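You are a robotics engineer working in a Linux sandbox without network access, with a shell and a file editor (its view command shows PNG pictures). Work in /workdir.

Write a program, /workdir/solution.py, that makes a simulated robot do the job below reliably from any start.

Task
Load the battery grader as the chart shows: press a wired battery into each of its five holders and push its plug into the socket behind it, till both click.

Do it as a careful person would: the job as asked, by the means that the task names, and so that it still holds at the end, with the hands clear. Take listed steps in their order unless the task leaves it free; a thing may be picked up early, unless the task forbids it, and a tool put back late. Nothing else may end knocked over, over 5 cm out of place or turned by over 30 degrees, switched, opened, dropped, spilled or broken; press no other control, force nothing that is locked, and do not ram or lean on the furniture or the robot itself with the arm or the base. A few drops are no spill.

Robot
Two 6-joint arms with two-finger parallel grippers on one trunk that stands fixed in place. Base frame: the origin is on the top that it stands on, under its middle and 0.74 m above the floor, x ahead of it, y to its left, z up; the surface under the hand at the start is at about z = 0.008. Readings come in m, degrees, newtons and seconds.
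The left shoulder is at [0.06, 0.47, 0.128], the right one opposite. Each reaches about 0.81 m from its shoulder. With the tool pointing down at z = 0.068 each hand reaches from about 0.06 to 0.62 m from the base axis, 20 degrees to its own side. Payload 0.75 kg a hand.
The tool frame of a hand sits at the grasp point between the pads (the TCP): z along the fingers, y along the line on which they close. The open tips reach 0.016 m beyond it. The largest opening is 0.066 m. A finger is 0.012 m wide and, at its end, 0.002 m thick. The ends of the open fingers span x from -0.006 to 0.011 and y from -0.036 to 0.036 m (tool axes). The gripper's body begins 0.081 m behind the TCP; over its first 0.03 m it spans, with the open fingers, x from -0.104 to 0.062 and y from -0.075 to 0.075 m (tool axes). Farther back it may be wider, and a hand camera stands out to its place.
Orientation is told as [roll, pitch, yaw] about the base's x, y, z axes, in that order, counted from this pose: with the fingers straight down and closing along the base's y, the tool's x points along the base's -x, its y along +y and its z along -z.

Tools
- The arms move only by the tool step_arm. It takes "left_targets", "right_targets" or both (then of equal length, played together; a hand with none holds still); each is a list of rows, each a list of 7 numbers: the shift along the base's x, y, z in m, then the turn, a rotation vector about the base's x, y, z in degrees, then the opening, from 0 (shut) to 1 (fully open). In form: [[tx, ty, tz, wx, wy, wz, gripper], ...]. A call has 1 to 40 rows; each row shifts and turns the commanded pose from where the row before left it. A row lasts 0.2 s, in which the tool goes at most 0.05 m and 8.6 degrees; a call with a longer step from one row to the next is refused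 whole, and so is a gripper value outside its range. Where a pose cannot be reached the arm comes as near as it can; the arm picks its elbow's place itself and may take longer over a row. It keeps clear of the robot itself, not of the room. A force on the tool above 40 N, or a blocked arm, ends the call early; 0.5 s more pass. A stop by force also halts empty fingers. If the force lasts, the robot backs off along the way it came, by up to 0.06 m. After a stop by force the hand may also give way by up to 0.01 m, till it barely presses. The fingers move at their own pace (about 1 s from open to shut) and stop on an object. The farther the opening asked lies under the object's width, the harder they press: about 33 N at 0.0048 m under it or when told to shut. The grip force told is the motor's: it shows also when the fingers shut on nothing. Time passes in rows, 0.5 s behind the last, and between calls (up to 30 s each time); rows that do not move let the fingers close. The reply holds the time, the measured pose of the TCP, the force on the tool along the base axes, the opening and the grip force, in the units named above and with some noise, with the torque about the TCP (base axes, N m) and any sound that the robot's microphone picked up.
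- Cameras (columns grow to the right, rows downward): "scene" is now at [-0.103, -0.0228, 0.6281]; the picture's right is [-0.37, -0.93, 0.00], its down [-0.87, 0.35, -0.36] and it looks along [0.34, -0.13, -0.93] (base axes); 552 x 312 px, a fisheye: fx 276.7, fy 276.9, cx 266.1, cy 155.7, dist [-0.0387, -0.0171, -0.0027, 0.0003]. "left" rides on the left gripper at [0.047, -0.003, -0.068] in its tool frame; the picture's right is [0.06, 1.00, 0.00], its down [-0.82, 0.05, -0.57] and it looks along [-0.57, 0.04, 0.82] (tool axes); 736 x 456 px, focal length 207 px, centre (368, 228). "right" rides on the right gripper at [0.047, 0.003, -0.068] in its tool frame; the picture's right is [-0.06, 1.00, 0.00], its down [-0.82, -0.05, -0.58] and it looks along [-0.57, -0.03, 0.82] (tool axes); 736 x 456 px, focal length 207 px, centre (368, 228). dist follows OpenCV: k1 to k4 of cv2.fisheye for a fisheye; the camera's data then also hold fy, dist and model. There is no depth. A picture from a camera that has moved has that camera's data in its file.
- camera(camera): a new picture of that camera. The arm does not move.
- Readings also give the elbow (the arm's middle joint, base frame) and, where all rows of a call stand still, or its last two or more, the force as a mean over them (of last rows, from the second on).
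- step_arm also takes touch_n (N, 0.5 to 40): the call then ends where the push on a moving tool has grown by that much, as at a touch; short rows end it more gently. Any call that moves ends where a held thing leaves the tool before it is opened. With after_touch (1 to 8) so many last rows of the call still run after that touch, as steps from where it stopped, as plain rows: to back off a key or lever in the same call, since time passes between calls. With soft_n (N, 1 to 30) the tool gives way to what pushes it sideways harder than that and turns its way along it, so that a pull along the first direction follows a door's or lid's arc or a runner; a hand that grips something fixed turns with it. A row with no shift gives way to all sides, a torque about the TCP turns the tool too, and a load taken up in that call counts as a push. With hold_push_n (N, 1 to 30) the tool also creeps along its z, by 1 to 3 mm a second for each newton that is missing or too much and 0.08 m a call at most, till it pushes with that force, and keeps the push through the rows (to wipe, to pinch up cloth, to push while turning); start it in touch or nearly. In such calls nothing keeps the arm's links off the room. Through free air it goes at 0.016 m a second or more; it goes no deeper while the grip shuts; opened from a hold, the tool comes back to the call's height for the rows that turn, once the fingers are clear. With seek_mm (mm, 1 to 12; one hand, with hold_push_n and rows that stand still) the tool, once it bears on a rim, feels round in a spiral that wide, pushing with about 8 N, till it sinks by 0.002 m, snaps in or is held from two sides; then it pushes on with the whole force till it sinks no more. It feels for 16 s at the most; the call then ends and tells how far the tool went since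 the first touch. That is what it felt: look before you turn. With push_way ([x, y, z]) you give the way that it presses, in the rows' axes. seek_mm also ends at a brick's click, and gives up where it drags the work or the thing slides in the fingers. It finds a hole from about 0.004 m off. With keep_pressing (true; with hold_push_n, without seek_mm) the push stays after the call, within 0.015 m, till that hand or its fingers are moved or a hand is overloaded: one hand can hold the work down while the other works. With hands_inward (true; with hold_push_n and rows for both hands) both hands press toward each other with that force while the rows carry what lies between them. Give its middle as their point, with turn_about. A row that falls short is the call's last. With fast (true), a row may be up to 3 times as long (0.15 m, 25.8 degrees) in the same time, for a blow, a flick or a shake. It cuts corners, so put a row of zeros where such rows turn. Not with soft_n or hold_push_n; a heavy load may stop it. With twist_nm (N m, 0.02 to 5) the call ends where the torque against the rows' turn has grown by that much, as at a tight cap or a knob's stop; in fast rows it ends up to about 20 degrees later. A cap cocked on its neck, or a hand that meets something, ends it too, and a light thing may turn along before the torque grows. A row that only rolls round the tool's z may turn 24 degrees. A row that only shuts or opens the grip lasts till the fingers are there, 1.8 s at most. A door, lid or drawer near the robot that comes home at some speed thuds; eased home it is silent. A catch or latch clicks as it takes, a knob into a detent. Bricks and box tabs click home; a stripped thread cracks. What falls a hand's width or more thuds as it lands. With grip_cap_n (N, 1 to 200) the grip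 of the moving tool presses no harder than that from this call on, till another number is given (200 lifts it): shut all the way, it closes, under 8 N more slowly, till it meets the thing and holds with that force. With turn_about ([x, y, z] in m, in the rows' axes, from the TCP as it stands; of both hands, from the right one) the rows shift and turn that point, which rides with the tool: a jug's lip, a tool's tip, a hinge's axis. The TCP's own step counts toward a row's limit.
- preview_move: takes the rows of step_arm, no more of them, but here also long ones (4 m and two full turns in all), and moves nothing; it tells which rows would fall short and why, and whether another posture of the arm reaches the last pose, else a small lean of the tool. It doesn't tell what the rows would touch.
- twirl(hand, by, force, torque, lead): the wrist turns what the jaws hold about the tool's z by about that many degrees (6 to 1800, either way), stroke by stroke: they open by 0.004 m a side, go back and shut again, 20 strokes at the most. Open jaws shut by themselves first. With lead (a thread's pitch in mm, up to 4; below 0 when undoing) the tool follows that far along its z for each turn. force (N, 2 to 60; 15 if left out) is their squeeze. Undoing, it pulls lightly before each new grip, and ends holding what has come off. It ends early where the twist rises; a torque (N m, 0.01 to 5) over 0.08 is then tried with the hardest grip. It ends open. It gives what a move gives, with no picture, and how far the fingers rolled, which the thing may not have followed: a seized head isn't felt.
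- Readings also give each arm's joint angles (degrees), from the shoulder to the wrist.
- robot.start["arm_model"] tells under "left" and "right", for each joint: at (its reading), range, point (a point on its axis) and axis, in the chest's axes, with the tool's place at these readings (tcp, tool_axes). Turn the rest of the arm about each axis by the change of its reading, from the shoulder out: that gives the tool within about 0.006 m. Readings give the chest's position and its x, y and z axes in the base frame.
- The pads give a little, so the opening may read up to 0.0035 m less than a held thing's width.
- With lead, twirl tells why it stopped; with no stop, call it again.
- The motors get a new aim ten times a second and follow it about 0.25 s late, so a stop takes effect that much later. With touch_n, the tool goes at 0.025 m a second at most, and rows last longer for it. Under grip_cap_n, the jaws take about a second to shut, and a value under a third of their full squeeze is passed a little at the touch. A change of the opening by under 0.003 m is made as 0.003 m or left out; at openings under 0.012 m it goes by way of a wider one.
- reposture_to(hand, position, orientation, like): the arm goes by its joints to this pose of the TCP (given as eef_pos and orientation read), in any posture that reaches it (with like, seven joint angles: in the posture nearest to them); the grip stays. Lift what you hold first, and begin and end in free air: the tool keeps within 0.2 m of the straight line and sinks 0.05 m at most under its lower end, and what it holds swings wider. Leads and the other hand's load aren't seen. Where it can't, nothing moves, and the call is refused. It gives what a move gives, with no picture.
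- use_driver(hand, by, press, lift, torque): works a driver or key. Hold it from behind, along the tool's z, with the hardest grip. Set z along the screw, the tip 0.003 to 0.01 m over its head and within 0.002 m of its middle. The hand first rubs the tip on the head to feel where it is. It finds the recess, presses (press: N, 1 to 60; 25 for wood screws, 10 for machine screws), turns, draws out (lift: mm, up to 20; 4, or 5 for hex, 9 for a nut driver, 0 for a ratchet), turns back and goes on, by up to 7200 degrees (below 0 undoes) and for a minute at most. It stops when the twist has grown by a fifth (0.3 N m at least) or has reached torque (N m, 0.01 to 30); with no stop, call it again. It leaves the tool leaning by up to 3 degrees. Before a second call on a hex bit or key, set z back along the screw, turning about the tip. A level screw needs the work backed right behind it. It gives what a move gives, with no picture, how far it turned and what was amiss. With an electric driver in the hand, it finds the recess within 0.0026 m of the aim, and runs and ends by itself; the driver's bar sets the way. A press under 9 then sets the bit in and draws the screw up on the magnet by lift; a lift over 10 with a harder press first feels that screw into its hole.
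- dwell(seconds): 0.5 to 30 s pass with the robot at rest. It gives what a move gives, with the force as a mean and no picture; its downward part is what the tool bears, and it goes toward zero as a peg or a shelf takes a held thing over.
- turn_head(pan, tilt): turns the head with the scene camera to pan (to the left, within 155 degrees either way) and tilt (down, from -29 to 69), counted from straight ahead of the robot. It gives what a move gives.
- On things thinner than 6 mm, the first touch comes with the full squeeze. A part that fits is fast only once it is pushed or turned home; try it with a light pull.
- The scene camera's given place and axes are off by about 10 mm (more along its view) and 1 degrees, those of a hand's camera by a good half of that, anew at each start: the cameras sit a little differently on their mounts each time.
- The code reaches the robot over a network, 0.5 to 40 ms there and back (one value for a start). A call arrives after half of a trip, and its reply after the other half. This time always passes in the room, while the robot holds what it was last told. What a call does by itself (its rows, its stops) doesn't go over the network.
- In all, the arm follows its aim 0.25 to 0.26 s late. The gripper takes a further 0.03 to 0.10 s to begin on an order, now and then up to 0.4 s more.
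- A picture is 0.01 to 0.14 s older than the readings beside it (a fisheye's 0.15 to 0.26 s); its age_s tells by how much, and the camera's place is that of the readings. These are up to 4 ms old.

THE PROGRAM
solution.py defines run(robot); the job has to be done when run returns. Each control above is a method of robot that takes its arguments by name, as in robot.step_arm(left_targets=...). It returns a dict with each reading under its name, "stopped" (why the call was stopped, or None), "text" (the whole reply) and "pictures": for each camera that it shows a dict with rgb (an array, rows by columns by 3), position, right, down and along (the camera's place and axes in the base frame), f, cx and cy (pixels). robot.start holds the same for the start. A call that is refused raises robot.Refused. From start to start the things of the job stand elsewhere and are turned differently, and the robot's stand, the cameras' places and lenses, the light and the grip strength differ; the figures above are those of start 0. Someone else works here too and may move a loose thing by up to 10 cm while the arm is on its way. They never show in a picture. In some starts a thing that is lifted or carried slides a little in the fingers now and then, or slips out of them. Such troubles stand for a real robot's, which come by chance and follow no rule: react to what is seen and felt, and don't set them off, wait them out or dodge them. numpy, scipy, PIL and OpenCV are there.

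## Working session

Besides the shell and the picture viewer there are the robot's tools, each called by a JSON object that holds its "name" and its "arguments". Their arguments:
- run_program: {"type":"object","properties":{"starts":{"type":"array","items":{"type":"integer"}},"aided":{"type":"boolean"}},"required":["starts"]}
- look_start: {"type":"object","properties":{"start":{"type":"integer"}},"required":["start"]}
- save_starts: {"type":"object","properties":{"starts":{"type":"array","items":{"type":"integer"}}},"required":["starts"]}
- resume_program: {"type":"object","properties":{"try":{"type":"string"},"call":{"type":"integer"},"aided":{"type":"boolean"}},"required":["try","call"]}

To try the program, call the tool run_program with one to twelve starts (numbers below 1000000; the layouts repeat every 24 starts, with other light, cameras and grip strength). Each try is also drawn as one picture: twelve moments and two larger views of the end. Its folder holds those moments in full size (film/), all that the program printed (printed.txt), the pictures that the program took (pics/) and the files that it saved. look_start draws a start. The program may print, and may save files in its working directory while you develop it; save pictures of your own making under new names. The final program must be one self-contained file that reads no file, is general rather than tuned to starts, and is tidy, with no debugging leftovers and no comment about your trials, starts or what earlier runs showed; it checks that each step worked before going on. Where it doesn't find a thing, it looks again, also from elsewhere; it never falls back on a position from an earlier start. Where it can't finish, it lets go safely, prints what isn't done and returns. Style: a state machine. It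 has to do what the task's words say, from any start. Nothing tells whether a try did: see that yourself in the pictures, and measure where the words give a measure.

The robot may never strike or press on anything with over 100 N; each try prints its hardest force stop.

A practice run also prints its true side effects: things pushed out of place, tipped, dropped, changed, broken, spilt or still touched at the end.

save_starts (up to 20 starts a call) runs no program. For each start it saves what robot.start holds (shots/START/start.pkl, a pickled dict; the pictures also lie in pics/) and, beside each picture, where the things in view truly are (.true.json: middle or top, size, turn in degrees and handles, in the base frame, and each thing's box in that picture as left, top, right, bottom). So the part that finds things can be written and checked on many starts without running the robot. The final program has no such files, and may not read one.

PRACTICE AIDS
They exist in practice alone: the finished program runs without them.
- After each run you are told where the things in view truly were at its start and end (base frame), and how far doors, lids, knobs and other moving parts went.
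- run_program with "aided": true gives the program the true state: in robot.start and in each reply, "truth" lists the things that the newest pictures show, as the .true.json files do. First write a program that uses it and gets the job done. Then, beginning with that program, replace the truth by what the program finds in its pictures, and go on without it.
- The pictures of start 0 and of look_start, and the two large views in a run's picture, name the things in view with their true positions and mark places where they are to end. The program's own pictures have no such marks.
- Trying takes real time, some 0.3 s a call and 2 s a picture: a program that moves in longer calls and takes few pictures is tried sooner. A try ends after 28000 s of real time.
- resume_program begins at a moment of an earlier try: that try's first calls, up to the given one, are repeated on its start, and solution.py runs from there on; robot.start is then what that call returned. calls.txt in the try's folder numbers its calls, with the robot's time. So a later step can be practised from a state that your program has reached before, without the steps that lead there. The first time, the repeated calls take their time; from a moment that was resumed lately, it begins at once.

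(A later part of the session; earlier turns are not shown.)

View /tmp/m0.png

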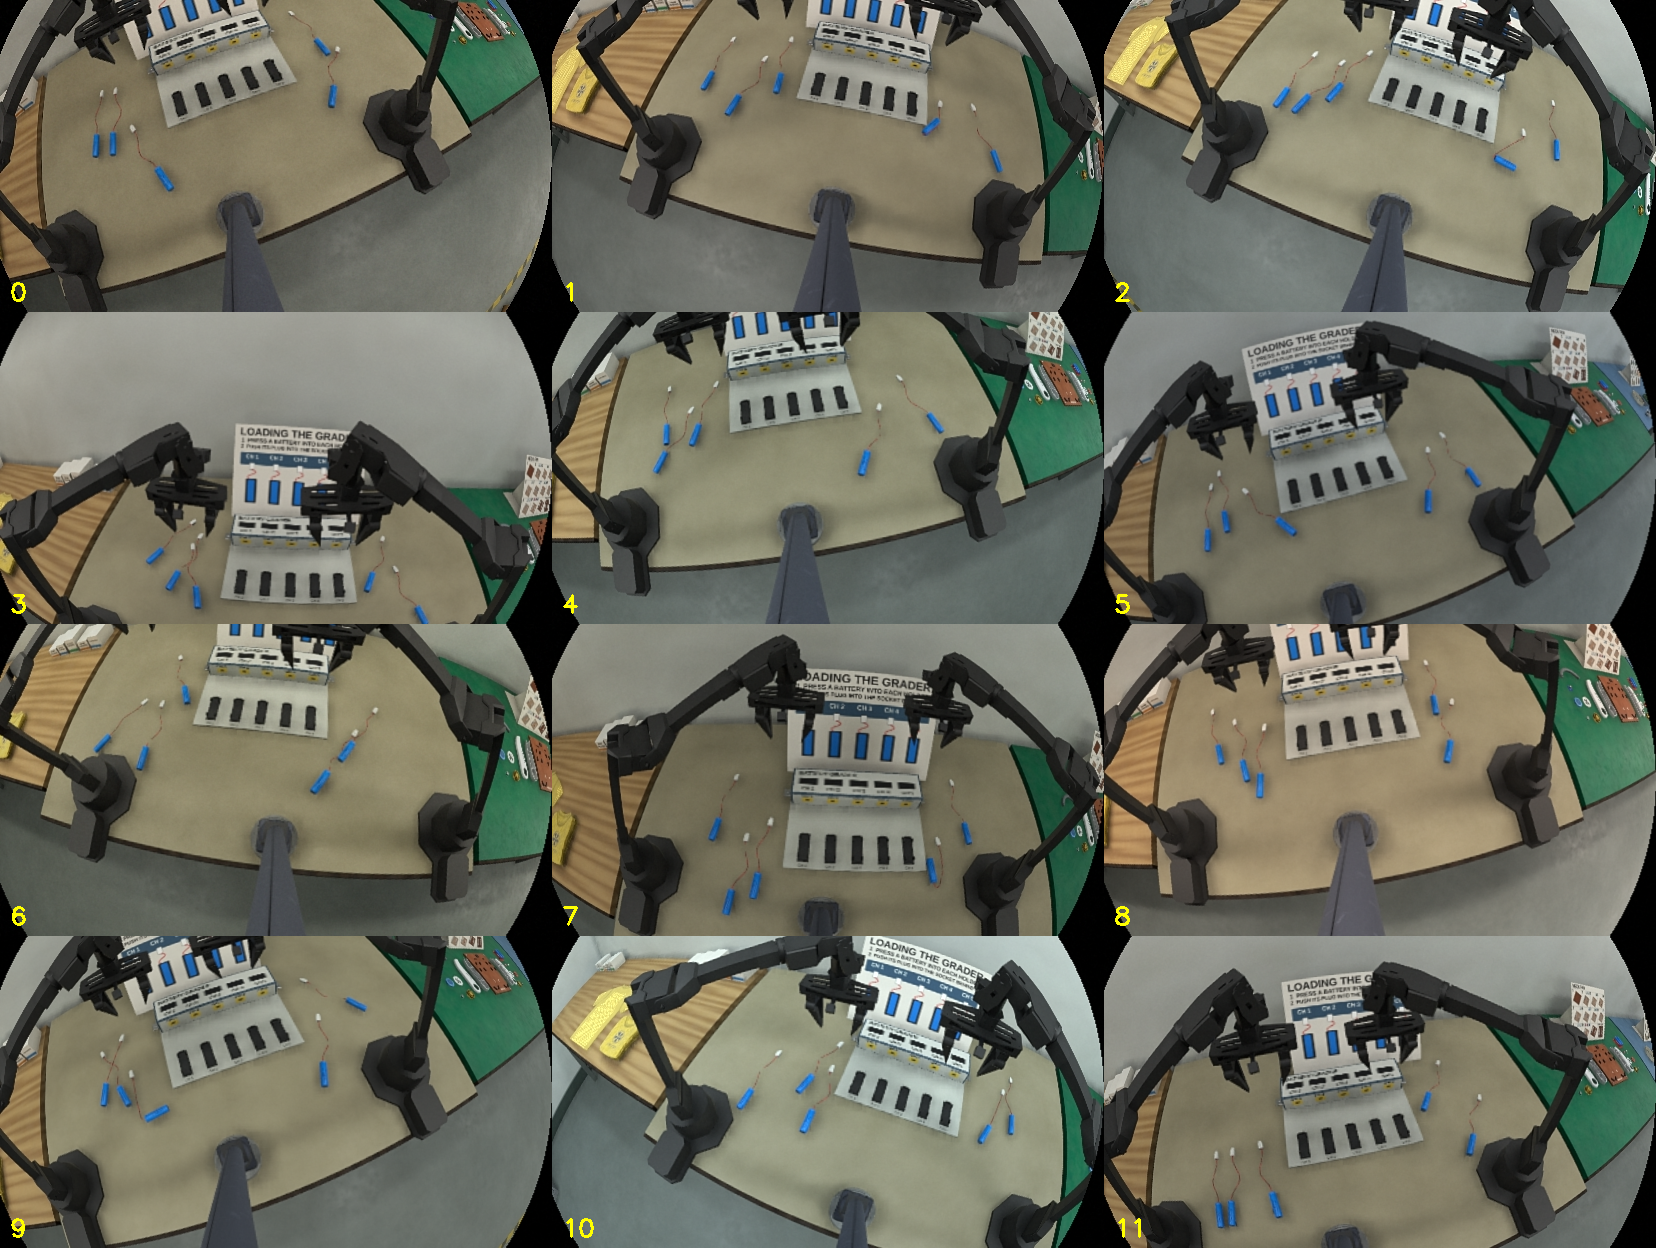

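View /tmp/m1.png

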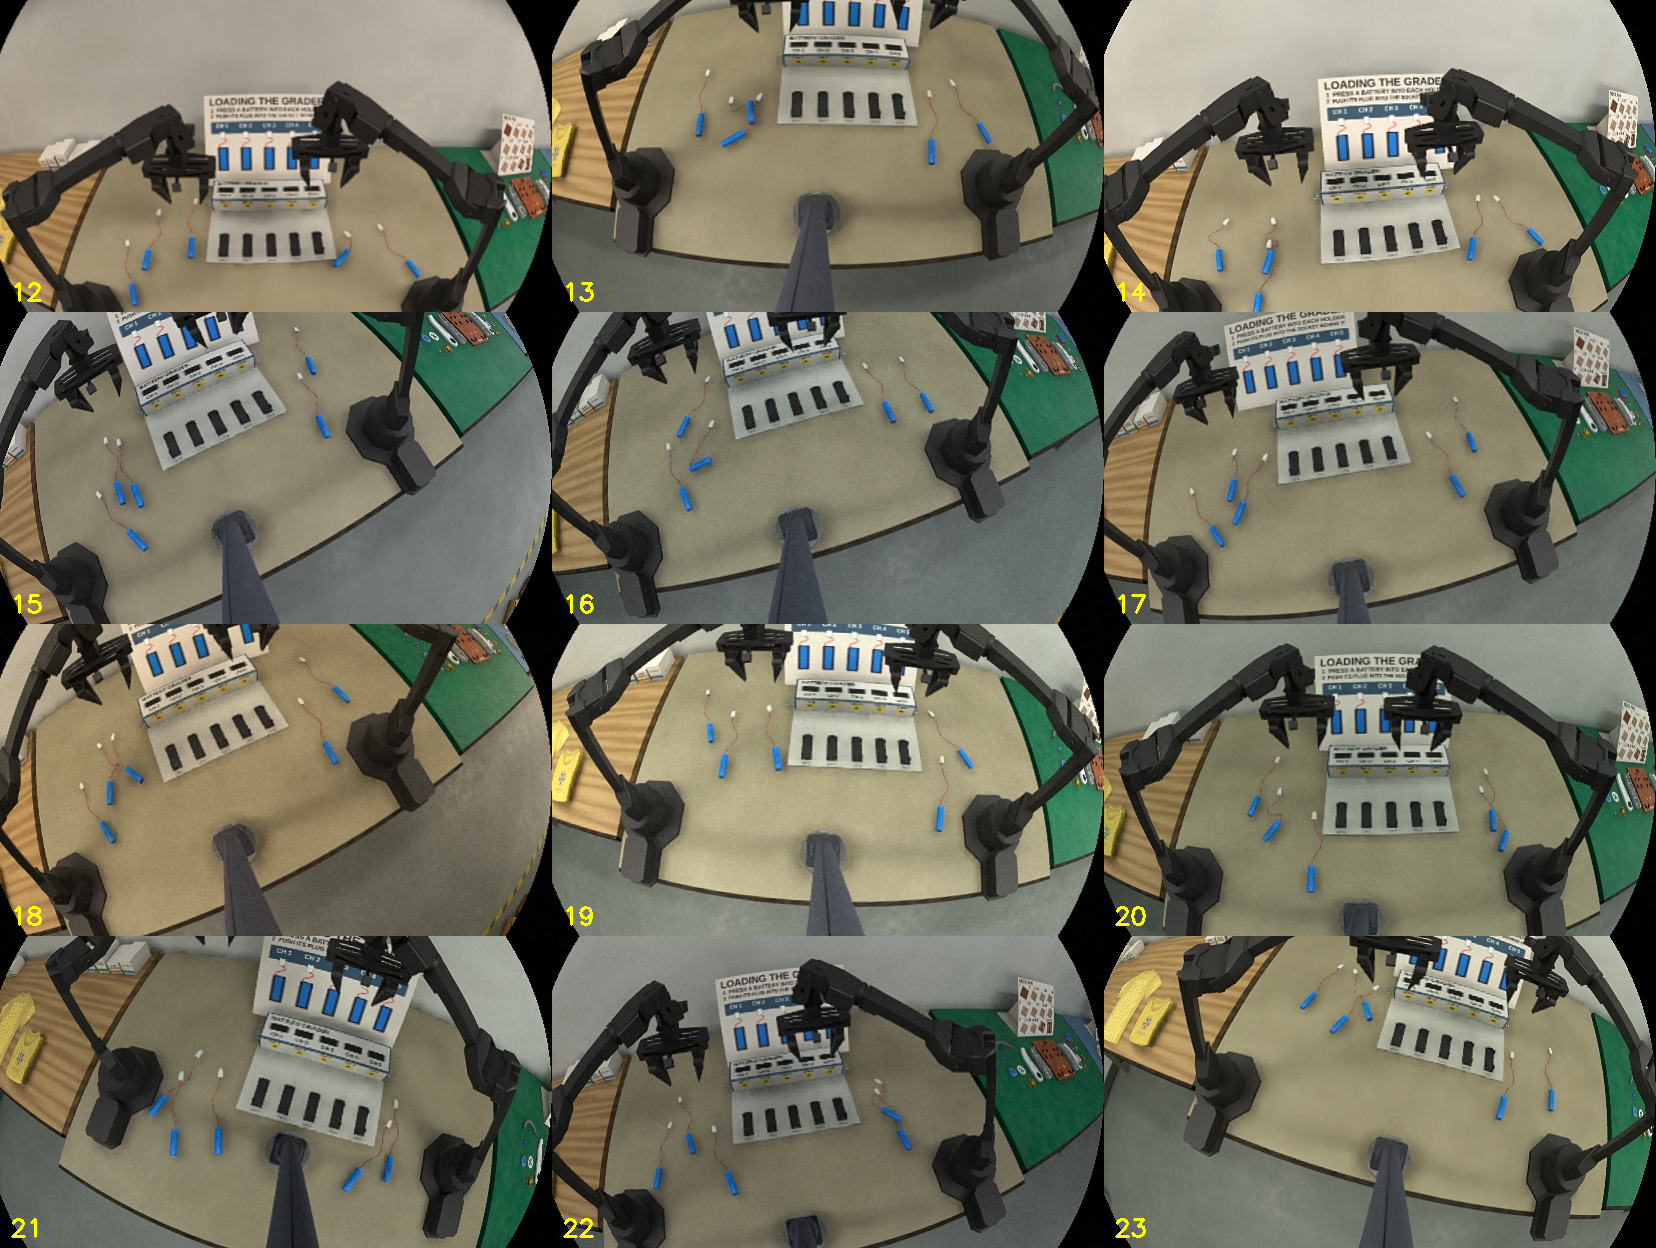

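```bash
mkdir -p /workdir/dev && cd /workdir && cat > dev/base.py <<'E'
import numpy as np, cv2, pickle, time
from scipy.spatial.transform import Rotation as Rot
R0 = np.diag([-1.0, 1.0, -1.0])
def rpy2R(o): return Rot.from_euler('xyz', o, degrees=True).as_matrix() @ R0
def R2rpy(R): return Rot.from_matrix(R @ R0.T).as_euler('xyz', degrees=True)
class Arm:
    def __init__(s, robot, side):
        s.robot, s.side = robot, side
        s.r = robot.start
        s.p = s.pos().copy(); s.R = s.rot().copy(); s.g = 1.0
    def pos(s): return np.array(s.r[s.side+'_eef_pos'])
    def rot(s): return rpy2R(s.r[s.side+'_orientation'])
    def force(s): return np.array(s.r[s.side+'_force'])
    def go(s, p=None, R=None, g=None, step=0.04, ang=8.0, still=0, **kw):
        p = s.p if p is None else np.array(p, float); R = s.R if R is None else R
        g = s.g if g is None else g
        d = p - s.p; w = Rot.from_matrix(R @ s.R.T).as_rotvec(degrees=True)
        n = max(1, int(np.ceil(np.linalg.norm(d)/step)), int(np.ceil(np.linalg.norm(w)/ang)))
        rows = [[*(d/n), *(w/n), g]]*n + [[0]*6+[g]]*still
        rows = [[float(x) for x in r] for r in rows]
        for i in range(0, len(rows), 40):
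            s.r = s.robot.step_arm(**{s.side+'_targets': rows[i:i+40]}, **kw)
        s.p, s.R, s.g = p, R, g
        print(s.side, 'cmd', p.round(4), R2rpy(R).round(1), 'read', s.pos(), s.r[s.side+'_orientation'], 'F', s.force(), 'w', s.r[s.side+'_width'], 'stop', s.r['stopped'], 't', s.r['time_s'], list(s.r.get('pictures',{})))
        return s.r
E
cat > dev/e1.py <<'E'
def run(robot):
    L=Arm(robot,'left'); Rr=Arm(robot,'right')
    print(robot.start.keys())
    print(robot.start.get('truth'))
    r=Rr.go([0.30,-0.30,0.27]); print(r['text']); print(r.keys())
    r=L.go([0.30,0.0,0.15]); 
    r=robot.camera(camera='left'); print(r['text']); print(r.keys()); print(r.get('truth'))
    L.go([0.33,0.0,0.08]); robot.camera(camera='left')
    L.go([0.42,0.0,0.08]); robot.camera(camera='left')
    L.go([0.42,0.0,0.05],rpy2R([0,-30,0])); robot.camera(camera='left')
    L.go([0.42,0.0,0.15],rpy2R([0,0,0]))
    L.go([0.32,0.197,0.10]); 
    L.go([0.32,0.197,0.04],rpy2R([0,0,18])); robot.camera(camera='left')
    L.go([0.30,0.197,0.04],rpy2R([0,-30,18])); robot.camera(camera='left')
    L.go([0.30,0.263,0.05],rpy2R([0,0,-9])); robot.camera(camera='left')
    L.go([0.30,0.3,0.25])
    r=robot.turn_head(pan=0,tilt=50); print(r['text']); robot.camera(camera='scene')
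E
cat dev/base.py dev/e1.py > solution.py
```

```text
(no output)
```

{"name": "run_program", "arguments": {"starts": [0], "aided": true}}

```text
start 0: the program ran to its end; ended at 17 s after 20 calls; force stops 0; side effects: none; picture: runs/004_start0/film.png
truly, at the start (base frame, m): red battery lead middle [0.414, 0.308, 0.003]; wired battery middle [0.315, 0.32, 0.009], turned -101.0 degrees; white lead plug middle [0.491, 0.286, 0.004], turned -101.0 degrees; red battery lead middle [0.394, 0.239, 0.003]; wired battery middle [0.296, 0.263, 0.009], turned -99.0 degrees; white lead plug middle [0.474, 0.236, 0.004], turned -99.0 degrees; red battery lead middle [0.24, 0.18, 0.003]; wired battery middle [0.147, 0.142, 0.009], turned -72.0 degrees; white lead plug middle [0.318, 0.197, 0.004], turned -72.0 degrees; red battery lead middle [0.465, -0.386, 0.003]; wired battery middle [0.364, -0.386, 0.009], turned -85.0 degrees; white lead plug middle [0.543, -0.369, 0.004], turned -85.0 degrees; red battery lead middle [0.284, -0.376, 0.003]; wired battery middle [0.197, -0.326, 0.009], turned -125.0 degrees; white lead plug middle [0.344, -0.429, 0.004], turned -125.0 degrees; loading chart middle [0.658, -0.058, 0.133], turned -88.0 degrees
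truly, at the end (base frame, m): red battery lead middle [0.414, 0.308, 0.003]; wired battery middle [0.315, 0.32, 0.009], turned -101.0 degrees; white lead plug middle [0.491, 0.286, 0.004], turned -101.0 degrees; red battery lead middle [0.397, 0.252, 0.017]; wired battery middle [0.3, 0.279, 0.01], turned -103.0 degrees; white lead plug middle [0.476, 0.245, 0.007], turned -97.0 degrees; red battery lead middle [0.24, 0.18, 0.003]; wired battery middle [0.147, 0.142, 0.009], turned -72.0 degrees; white lead plug middle [0.318, 0.197, 0.004], turned -72.0 degrees; red battery lead middle [0.465, -0.386, 0.003]; wired battery middle [0.364, -0.386, 0.009], turned -85.0 degrees; white lead plug middle [0.543, -0.369, 0.004], turned -85.0 degrees; red battery lead middle [0.284, -0.376, 0.003]; wired battery middle [0.197, -0.326, 0.009], turned -125.0 degrees; white lead plug middle [0.344, -0.429, 0.004], turned -125.0 degrees
 -0.376, 0.003], 'corners': [[0.224, -0.344, 0.009], [0.334, -0.422, 0.004], [0.334, -0.422, 0.004], [0.224, -0.344, 0.009]], 'top_z': 0.009}, {'name': 'wired battery', 'centre': [0.197, -0.326, 0.009], 'size': [0.018, 0.065, 0.018], 'yaw': -125.0, 'tilt': 0, 'foot_top_z': [0.0, 0.018]}, {'name': 'white lead plug', 'centre': [0.344, -0.429, 0.004], 'size': [0.012, 0.008, 0.024], 'yaw': -125.0, 'tilt': 90, 'foot_top_z': [0.0, 0.008]}, {'name': 'loading chart', 'centre': [0.658, -0.058, 0.133], 'size': [0.42, 0.183, 0.265], 'yaw': -88.0, 'tilt': 0, 'foot_top_z': [0.0, 0.265]}]
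left cmd [0.33 0.   0.08] [ 1.1  0.9 -0.2] read [0.3303 0.0013 0.0849] [0.6, 0.5, -0.1] F [-0.5 -0.1  1.4] w 0.066 stop None t 3.8 []
left cmd [0.42 0.   0.08] [ 1.1  0.9 -0.2] read [0.4078 0.0019 0.0788] [0.7, 0.7, -0.1] F [-1.4  1.1  0. ] w 0.066 stop None t 5.0 []
left cmd [0.42 0.   0.05] [  0. -30.   0.] read [0.407  0.0061 0.0344] [1.3, -29.0, -0.7] F [ 2.3 -4.6 -0.3] w 0.066 stop None t 6.3 []
left cmd [0.42 0.   0.15] [0. 0. 0.] read [0.4051 0.0015 0.1344] [-0.4, -5.5, -0.2] F [-0.4  0.5  1. ] w 0.066 stop None t 7.9 []
left cmd [0.32  0.197 0.1  ] [0. 0. 0.] read [0.306 0.198 0.083] [-0.1, -4.9, -0.1] F [ 2.2 -2.1  0.3] w 0.066 stop None t 9.9 []
left cmd [0.32  0.197 0.04 ] [ 0.  0. 18.] read [0.3087 0.2014 0.0305] [-0.8, -5.7, 17.9] F [ 0.8 -1.1  1.7] w 0.066 stop None t 11.1 []
left cmd [0.3   0.197 0.04 ] [  0. -30.  18.] read [0.2875 0.1987 0.0298] [-1.1, -34.9, 18.4] F [ 0.4 -0.1  0.2] w 0.066 stop None t 12.4 []
left cmd [0.3   0.263 0.05 ] [ 0.  0. -9.] read [0.2841 0.2682 0.0345] [0.1, -4.7, -9.0] F [-0.1 -0.6 -0.9] w 0.066 stop None t 14.1 []
left cmd [0.3  0.3  0.25] [ 0.  0. -9.] read [0.2869 0.3017 0.231 ] [-0.1, -4.1, -9.0] F [ 0.2  0.1 -1.6] w 0.066 stop None t 15.8 []
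time_s: 17.1
left_eef_pos: [0.2869, 0.3015, 0.2319]
left_orientation: [-0.1, -4.1, -9.1]
left_force: [0.7, -0.2, -0.9]
left_moment: [0.01, 0.03, -0.03]
left_width: 0.066
left_grasp_force: 0.1
left_joint angles: [37.9, -16.9, 0.0, 107.1, -1.9, 86.1, 28.8]
left_elbow: [0.0361, 0.4879, 0.4321]
right_eef_pos: [0.3008, -0.2991, 0.2701]
right_orientation: [-0.7, 0.8, 0.4]
right_force: [2.0, 2.1, 0.2]
right_moment: [-0.02, 0.0, -0.01]
right_width: 0.066
right_grasp_force: 0.0
right_joint angles: [35.5, -11.0, 0.0, 94.1, -0.1, 98.0, 35.0]
right_elbow: [0.0611, -0.4691, 0.434]
chest position: [0.0001, 0.0, 0.1279]
chest axes: [[1.0, 0.0, 0.0], [0.0, 1.0, 0.0], [0.0, 0.0, 1.0]]
head pan, tilt: [-0.1, 50.1]
```

```bash
cd /workdir/runs/004_start0; ls . pics film; cat calls.txt | cut -c1-200; cut -c1-300 printed.txt | grep -v "^left_\|^right_\|^chest\|^head"
```

```text
.:
calls.txt
film
film.png
pics
printed.txt
solution.py

film:
00_0s.png
01_0s.png
02_6s.png
03_6s.png
04_6s.png
05_12s.png
06_12s.png
07_17s.png
08_17s.png
09_17s.png
10_17s.png
11_17s.png

pics:
000_left.json
000_left.png
000_right.json
000_right.png
000_scene.json
000_scene.png
003_left.json
003_left.png
005_left.json
005_left.png
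007_left.json
007_left.png
010_left.json
010_left.png
014_left.json
014_left.png
017_left.json
017_left.png
019_left.json
019_left.png
022_scene.json
022_scene.png
1 1.3 s step_arm
2 2.8 s step_arm
3 2.8 s camera
4 3.8 s step_arm
5 3.8 s camera
6 5.0 s step_arm
7 5.0 s camera
8 6.3 s step_arm
9 6.4 s camera
10 7.9 s step_arm
11 9.9 s step_arm
12 11.1 s step_arm
13 11.1 s camera
14 12.4 s step_arm
15 12.4 s camera
16 14.1 s step_arm
17 14.1 s camera
18 15.8 s step_arm
19 17.1 s turn_head
20 17.1 s camera
dict_keys(['stopped', 'text', 'time_s', 'left_eef_pos', 'left_orientation', 'left_force', 'left_moment', 'left_width', 'left_grasp_force', 'left_joint angles', 'left_elbow', 'right_eef_pos', 'right_orientation', 'right_force', 'right_moment', 'right_width', 'right_grasp_force', 'right_joint angles',
[{'name': 'red battery lead', 'centre': [0.414, 0.308, 0.003], 'corners': [[0.347, 0.314, 0.009], [0.479, 0.288, 0.004], [0.479, 0.288, 0.004], [0.347, 0.314, 0.009]], 'top_z': 0.009}, {'name': 'wired battery', 'centre': [0.315, 0.32, 0.009], 'size': [0.018, 0.065, 0.018], 'yaw': -101.0, 'tilt': 0, 
right cmd [ 0.3  -0.3   0.27] [-0.9  0.7  0.4] read [ 0.3013 -0.2987  0.271 ] [-0.7, 0.7, 0.2] F [2.1 1.2 0.6] w 0.066 stop None t 1.3 []
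time_s: 1.3
right joints allow a turn about the tool's z of: [140.0, -210.0]
dict_keys(['stopped', 'text', 'time_s', 'left_eef_pos', 'left_orientation', 'left_force', 'left_moment', 'left_width', 'left_grasp_force', 'left_joint angles', 'left_elbow', 'right_eef_pos', 'right_orientation', 'right_force', 'right_moment', 'right_width', 'right_grasp_force', 'right_joint angles',
left cmd [0.3  0.   0.15] [ 1.1  0.9 -0.2] read [0.2986 0.0037 0.1498] [1.3, 0.8, -0.3] F [-1.7  4.2 -1.9] w 0.066 stop None t 2.8 []
taken
dict_keys(['stopped', 'text', 'taken', 'truth', 'pictures'])
[{'name': 'red battery lead', 'centre': [0.414, 0.308, 0.003], 'corners': [[0.347, 0.314, 0.009], [0.479, 0.288, 0.004], [0.479, 0.288, 0.004], [0.347, 0.314, 0.009]], 'top_z': 0.009}, {'name': 'wired battery', 'centre': [0.315, 0.32, 0.009], 'size': [0.018, 0.065, 0.018], 'yaw': -101.0, 'tilt': 0, 
left cmd [0.33 0.   0.08] [ 1.1  0.9 -0.2] read [0.3303 0.0013 0.0849] [0.6, 0.5, -0.1] F [-0.5 -0.1  1.4] w 0.066 stop None t 3.8 []
left cmd [0.42 0.   0.08] [ 1.1  0.9 -0.2] read [0.4078 0.0019 0.0788] [0.7, 0.7, -0.1] F [-1.4  1.1  0. ] w 0.066 stop None t 5.0 []
left cmd [0.42 0.   0.05] [  0. -30.   0.] read [0.407  0.0061 0.0344] [1.3, -29.0, -0.7] F [ 2.3 -4.6 -0.3] w 0.066 stop None t 6.3 []
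left cmd [0.42 0.   0.15] [0. 0. 0.] read [0.4051 0.0015 0.1344] [-0.4, -5.5, -0.2] F [-0.4  0.5  1. ] w 0.066 stop None t 7.9 []
left cmd [0.32  0.197 0.1  ] [0. 0. 0.] read [0.306 0.198 0.083] [-0.1, -4.9, -0.1] F [ 2.2 -2.1  0.3] w 0.066 stop None t 9.9 []
left cmd [0.32  0.197 0.04 ] [ 0.  0. 18.] read [0.3087 0.2014 0.0305] [-0.8, -5.7, 17.9] F [ 0.8 -1.1  1.7] w 0.066 stop None t 11.1 []
left cmd [0.3   0.197 0.04 ] [  0. -30.  18.] read [0.2875 0.1987 0.0298] [-1.1, -34.9, 18.4] F [ 0.4 -0.1  0.2] w 0.066 stop None t 12.4 []
left cmd [0.3   0.263 0.05 ] [ 0.  0. -9.] read [0.2841 0.2682 0.0345] [0.1, -4.7, -9.0] F [-0.1 -0.6 -0.9] w 0.066 stop None t 14.1 []
left cmd [0.3  0.3  0.25] [ 0.  0. -9.] read [0.2869 0.3017 0.231 ] [-0.1, -4.1, -9.0] F [ 0.2  0.1 -1.6] w 0.066 stop None t 15.8 []
time_s: 17.1
```

View /workdir/runs/004_start0/film.png

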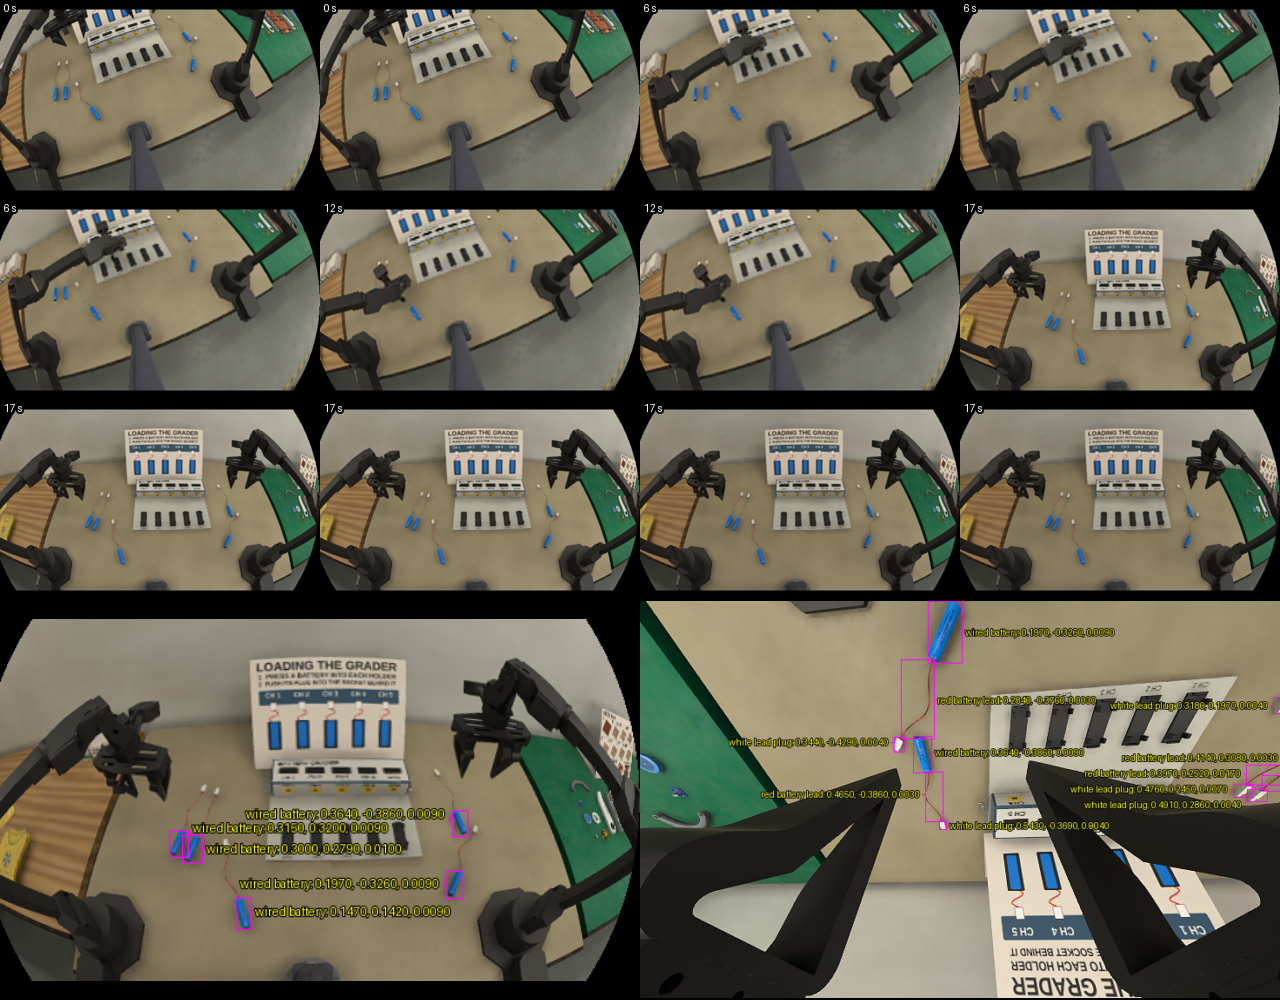

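```bash
cd /workdir; cat > dev/mont.py <<'E'
import cv2,sys,numpy as np
# usage: mont.py out cols scale files...   (hand pictures are turned upright)
out=sys.argv[1]; cols=int(sys.argv[2]); sc=float(sys.argv[3]); ims=[]
for f in sys.argv[4:]:
    crop=None
    if '@' in f: f,c=f.split('@'); crop=[int(x) for x in c.split(',')]
    im=cv2.imread(f)
    if crop: im=im[crop[1]:crop[3],crop[0]:crop[2]]
    if 'left' in f or 'right' in f: im=cv2.rotate(im,cv2.ROTATE_180)
    im=cv2.resize(im,None,fx=sc,fy=sc,interpolation=cv2.INTER_CUBIC if sc>1 else cv2.INTER_AREA)
    cv2.putText(im,f.split('/')[-1][:-4],(5,15),0,0.5,(0,255,255),1); ims.append(im)
H=max(i.shape[0] for i in ims);W=max(i.shape[1] for i in ims)
ims=[cv2.copyMakeBorder(i,0,H-i.shape[0],0,W-i.shape[1],0) for i in ims]
while len(ims)%cols: ims.append(np.zeros_like(ims[0]))
cv2.imwrite(out,np.vstack([np.hstack(ims[i:i+cols]) for i in range(0,len(ims),cols)]))
E
cd runs/004_start0/pics; python3 /workdir/dev/mont.py /tmp/a.png 2 1.15 003_left.png 005_left.png 007_left.png 010_left.png;python3 /workdir/dev/mont.py /tmp/b.png 2 1.15 014_left.png 017_left.png 019_left.png 022_scene.png
```

```text
(no output)
```

View /tmp/a.png

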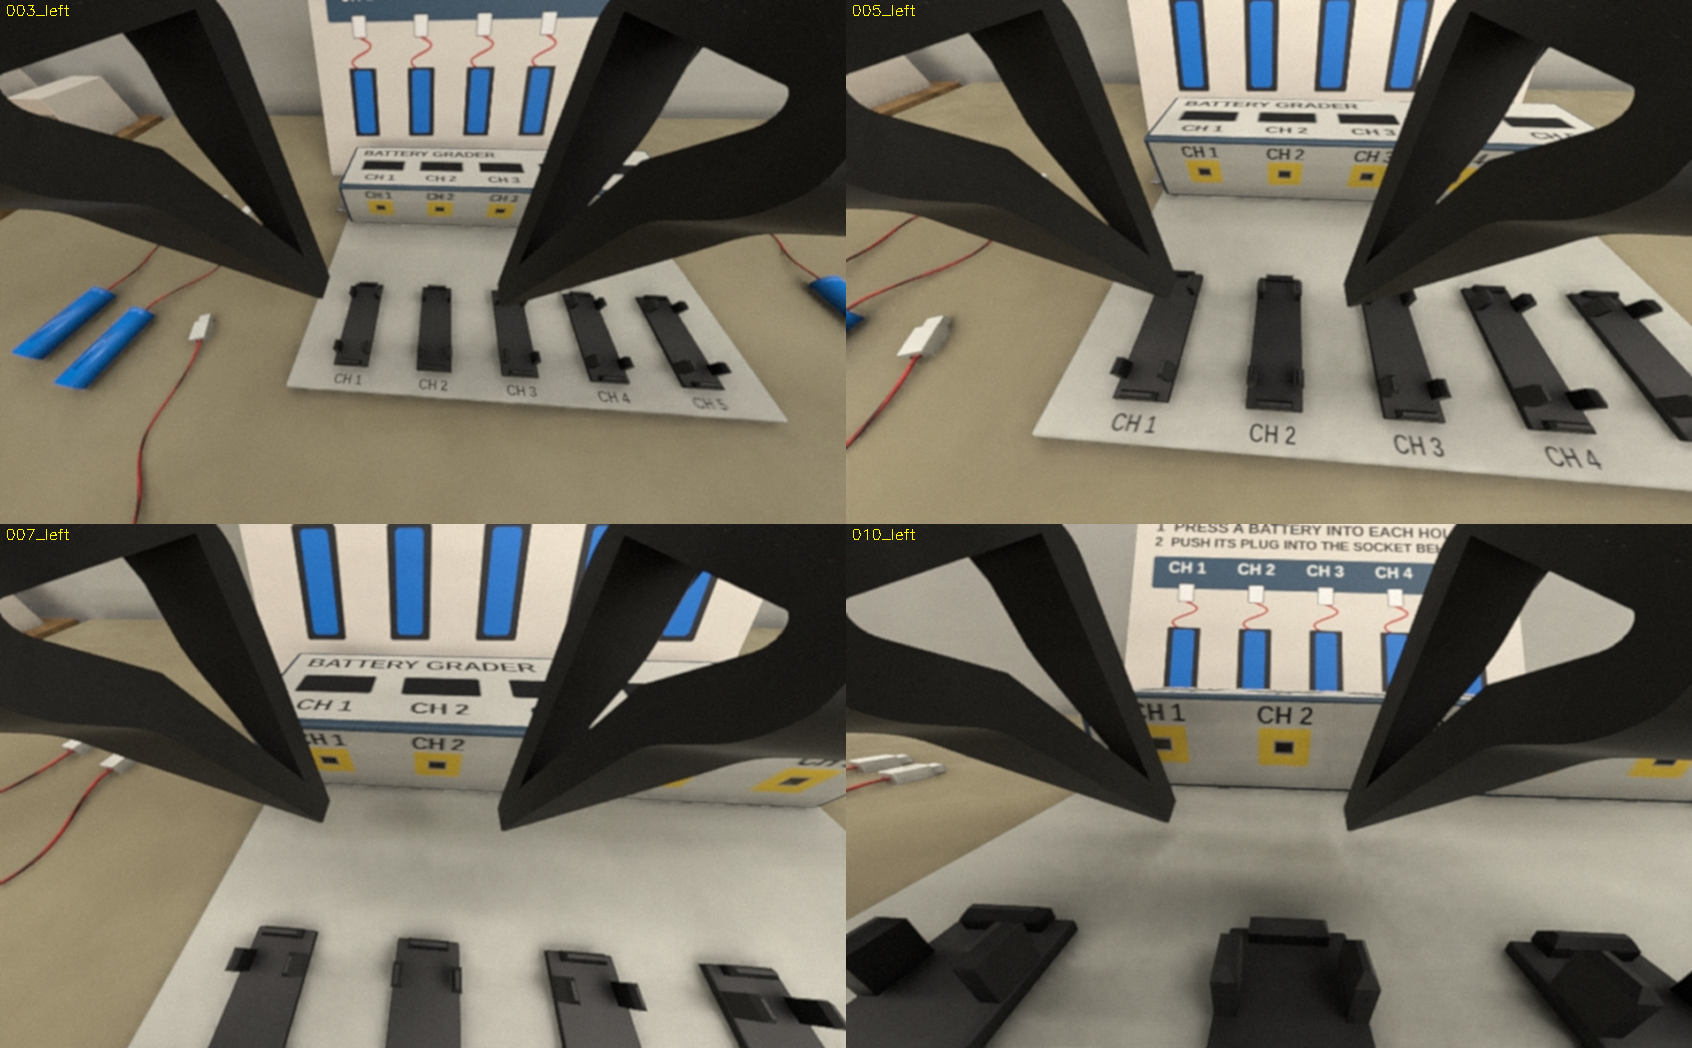

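View /tmp/b.png

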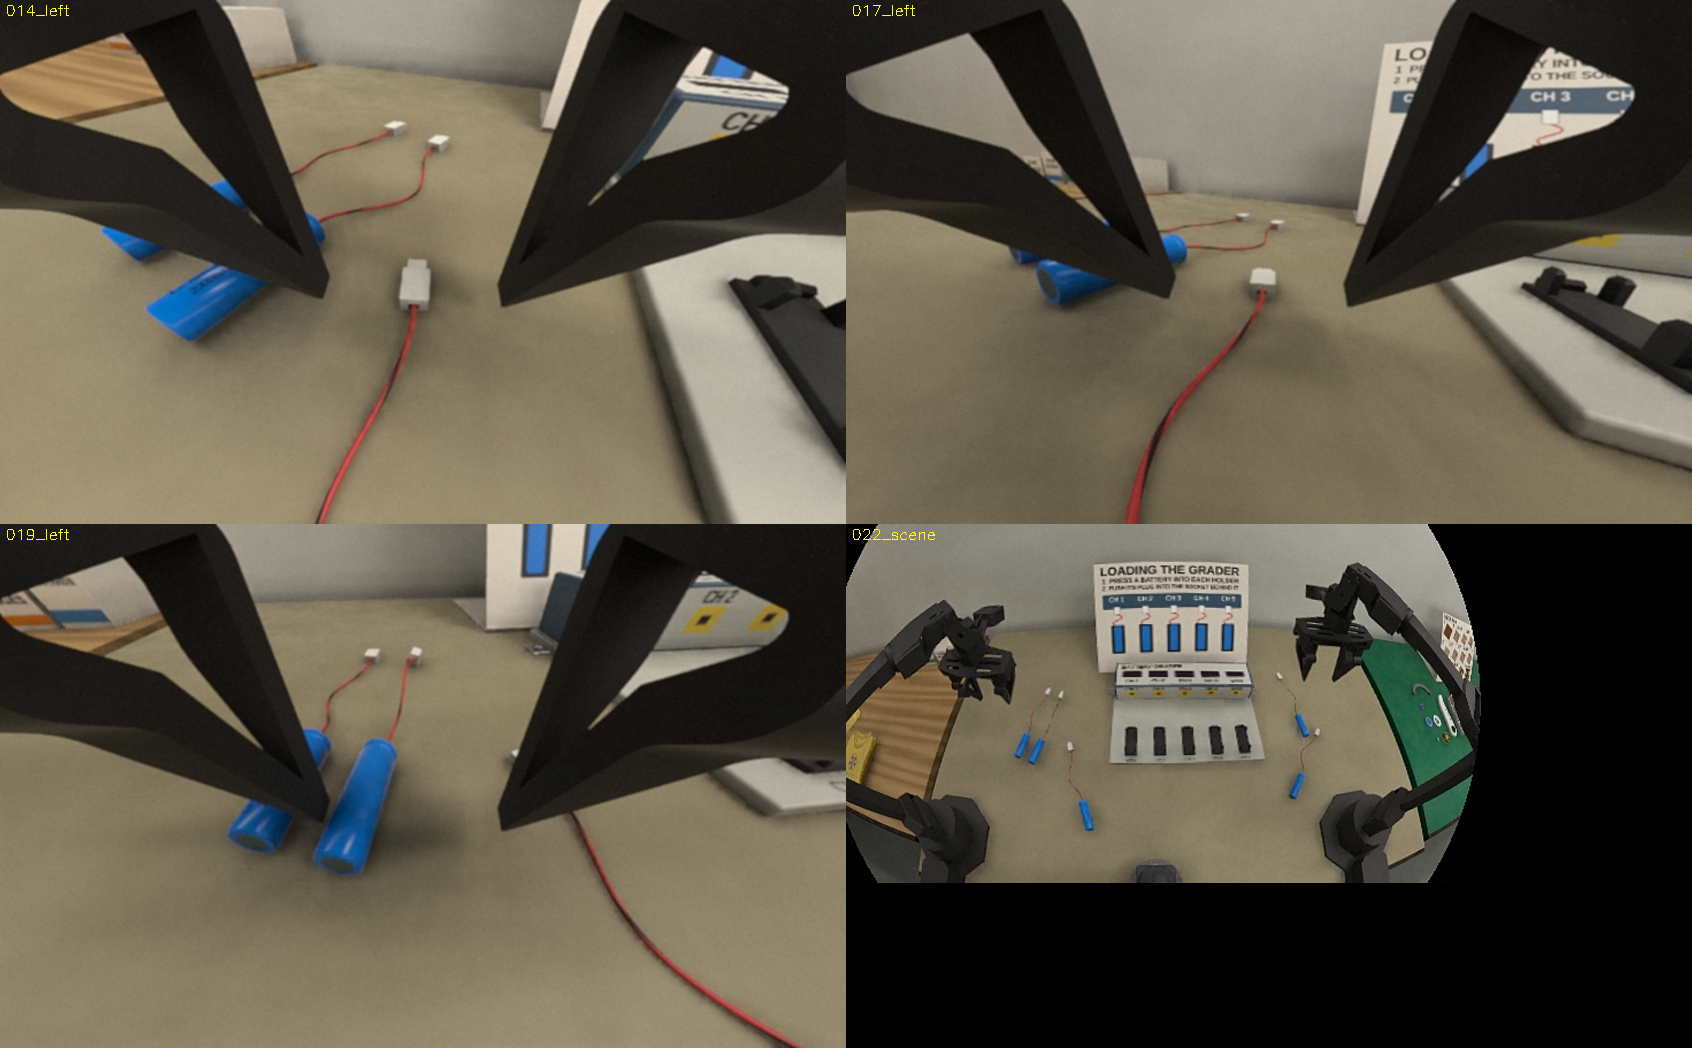

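```bash
cd /workdir; cat > dev/geo.py <<'E'
import numpy as np, cv2, json, pickle
def loadpic(path):
    d=json.load(open(path[:-4]+'.json')); d={k:(np.array(v) if isinstance(v,list) else v) for k,v in d.items()}
    d['rgb']=cv2.imread(path)[:,:,::-1].copy(); return d
def rays(p,uv):
    uv=np.atleast_2d(np.array(uv,float))
    if p.get('model')=='fisheye':
        K=np.array([[p['f'],0,p['cx']],[0,p['fy'],p['cy']],[0,0,1]])
        n=cv2.fisheye.undistortPoints(uv[:,None],K,np.array(p['dist']))[:,0]
    else: n=(uv-[p['cx'],p['cy']])/p['f']
    return n[:,:1]*p['right']+n[:,1:]*p['down']+p['along']
def onplane(p,uv,z):
    r=rays(p,uv); return p['position']+r*((z-p['position'][2])/r[:,2:])
E
python3 -c "
import sys; sys.path.insert(0,'dev')
from geo import *
from scipy import ndimage as ni
for s in range(24):
    p=pickle.load(open(f'shots/{s}/start.pkl','rb'))['pictures']['scene']
    xs=np.arange(0.8,-0.2,-0.002); ys=np.arange(0.6,-0.6,-0.002)
    X,Y=np.meshgrid(xs,ys,indexing='ij'); P=np.stack([X,Y,0*X+0.009],-1)-p['position']
    c=np.stack([P@p['right'],P@p['down'],P@p['along']],-1)
    K=np.array([[p['f'],0,p['cx']],[0,p['fy'],p['cy']],[0,0,1]])
    uv=cv2.fisheye.distortPoints((c[...,:2]/c[...,2:]).reshape(-1,1,2),K,p['dist']).reshape(X.shape+(2,)).astype('f4')
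    im=cv2.remap(p['rgb'],uv[...,0],uv[...,1],cv2.INTER_CUBIC)
    cv2.imwrite(f'/tmp/top{s}.png',im[:,:,::-1])
    g=im.astype(float).mean(2); lab,n=ni.label(g<0.55*np.median(g[150:350,150:450]))
    c=[(xs[0]-0.002*a,ys[0]-0.002*b) for i,(a,b) in enumerate(ni.center_of_mass(lab>0,lab,range(1,n+1))) if 350<(lab==i+1).sum()<900]
    print(s,np.round(sorted(c,key=lambda q:-q[1]),3).tolist(), round(p['f']))
"; python3 dev/mont.py /tmp/a.png 3 0.9 /tmp/top{0,7,11,13,17,21}.png
```

```text
0 [[0.771, 0.244], [0.354, 0.053], [0.736, 0.023], [0.354, -0.017], [0.737, -0.067], [0.356, -0.086], [0.356, -0.156], [0.357, -0.226]] 277
1 [[0.342, 0.117], [0.342, 0.05], [0.343, -0.016], [0.343, -0.083], [0.726, -0.087], [0.344, -0.149]] 277
2 [[0.329, 0.105], [0.328, 0.04], [0.326, -0.026], [0.324, -0.092], [0.323, -0.157], [0.784, -0.378]] 277
3 [[0.318, 0.104], [0.318, 0.036], [0.317, -0.032], [0.316, -0.099], [0.317, -0.166]] 277
4 [[0.722, 0.142], [0.334, 0.118], [0.334, 0.052], [0.334, -0.014], [0.334, -0.08], [0.333, -0.146]] 277
5 [[0.341, 0.065], [0.341, -0.001], [0.342, -0.067], [0.342, -0.134], [0.342, -0.2]] 277
6 [[0.345, 0.218], [0.345, 0.15], [0.345, 0.082], [0.344, 0.013], [0.345, -0.054]] 277
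7 [[0.189, 0.058], [0.189, -0.008], [0.549, -0.01], [0.189, -0.075], [0.546, -0.096], [0.189, -0.142], [0.544, -0.181], [0.189, -0.208]] 277
8 [[0.667, 0.102], [0.291, 0.092], [0.29, 0.027], [0.665, 0.018], [0.289, -0.038], [0.288, -0.103], [0.286, -0.169]] 277
9 [[0.275, 0.057], [0.642, 0.042], [0.275, -0.01], [0.274, -0.076], [0.274, -0.143], [0.274, -0.21]] 277
10 [[0.316, 0.089], [0.317, 0.024], [0.319, -0.042], [0.32, -0.108], [0.322, -0.174]] 277
11 [[0.297, 0.071], [0.687, 0.017], [0.296, 0.003], [0.295, -0.065], [0.686, -0.071], [0.294, -0.132], [0.294, -0.199]] 277
12 [[0.336, 0.104], [0.337, 0.038], [0.337, -0.027], [0.336, -0.092], [0.336, -0.157]] 277
13 [[0.29, 0.054], [0.289, -0.014], [0.672, -0.04], [0.288, -0.082], [0.669, -0.129], [0.287, -0.151], [0.668, -0.218], [0.287, -0.219]] 277
14 [[0.769, 0.585], [0.782, 0.488], [0.278, 0.03], [0.639, -0.003], [0.277, -0.038], [0.639, -0.09], [0.275, -0.107], [0.274, -0.175], [0.64, -0.178], [0.272, -0.243], [0.768, -0.577]] 277
15 [[0.668, 0.065], [0.28, 0.059], [0.282, -0.008], [0.666, -0.021], [0.284, -0.074], [0.287, -0.141], [0.665, -0.195], [0.289, -0.208]] 277
16 [[0.689, 0.044], [0.326, 0.041], [0.325, -0.024], [0.325, -0.09], [0.325, -0.156], [0.325, -0.222]] 277
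17 [[0.733, 0.283], [0.337, 0.115], [0.729, 0.108], [0.336, 0.048], [0.727, 0.022], [0.335, -0.019], [0.334, -0.086], [0.333, -0.152], [0.778, -0.568]] 277
18 [[0.757, 0.236], [0.277, 0.05], [0.662, 0.01], [0.277, -0.016], [0.656, -0.074], [0.277, -0.082], [0.277, -0.148], [0.65, -0.159], [0.276, -0.214]] 277
19 [[0.273, 0.049], [0.632, 0.002], [0.272, -0.017], [0.272, -0.082], [0.625, -0.082], [0.272, -0.147], [0.271, -0.212], [0.778, -0.568]] 277
20 [[0.3, 0.069], [0.683, 0.018], [0.299, 0.002], [0.298, -0.066], [0.298, -0.133], [0.298, -0.2], [0.78, -0.569]] 277
21 [[0.458, 0.156], [0.124, 0.102], [0.46, 0.073], [0.124, 0.038], [0.125, -0.025], [0.125, -0.089], [0.125, -0.153]] 277
22 [[0.33, 0.095], [0.33, 0.03], [0.329, -0.033], [0.329, -0.098], [0.327, -0.162]] 277
23 [[0.31, 0.048], [0.31, -0.018], [0.31, -0.082], [0.67, -0.111], [0.309, -0.147], [0.669, -0.194], [0.308, -0.213]] 277
```

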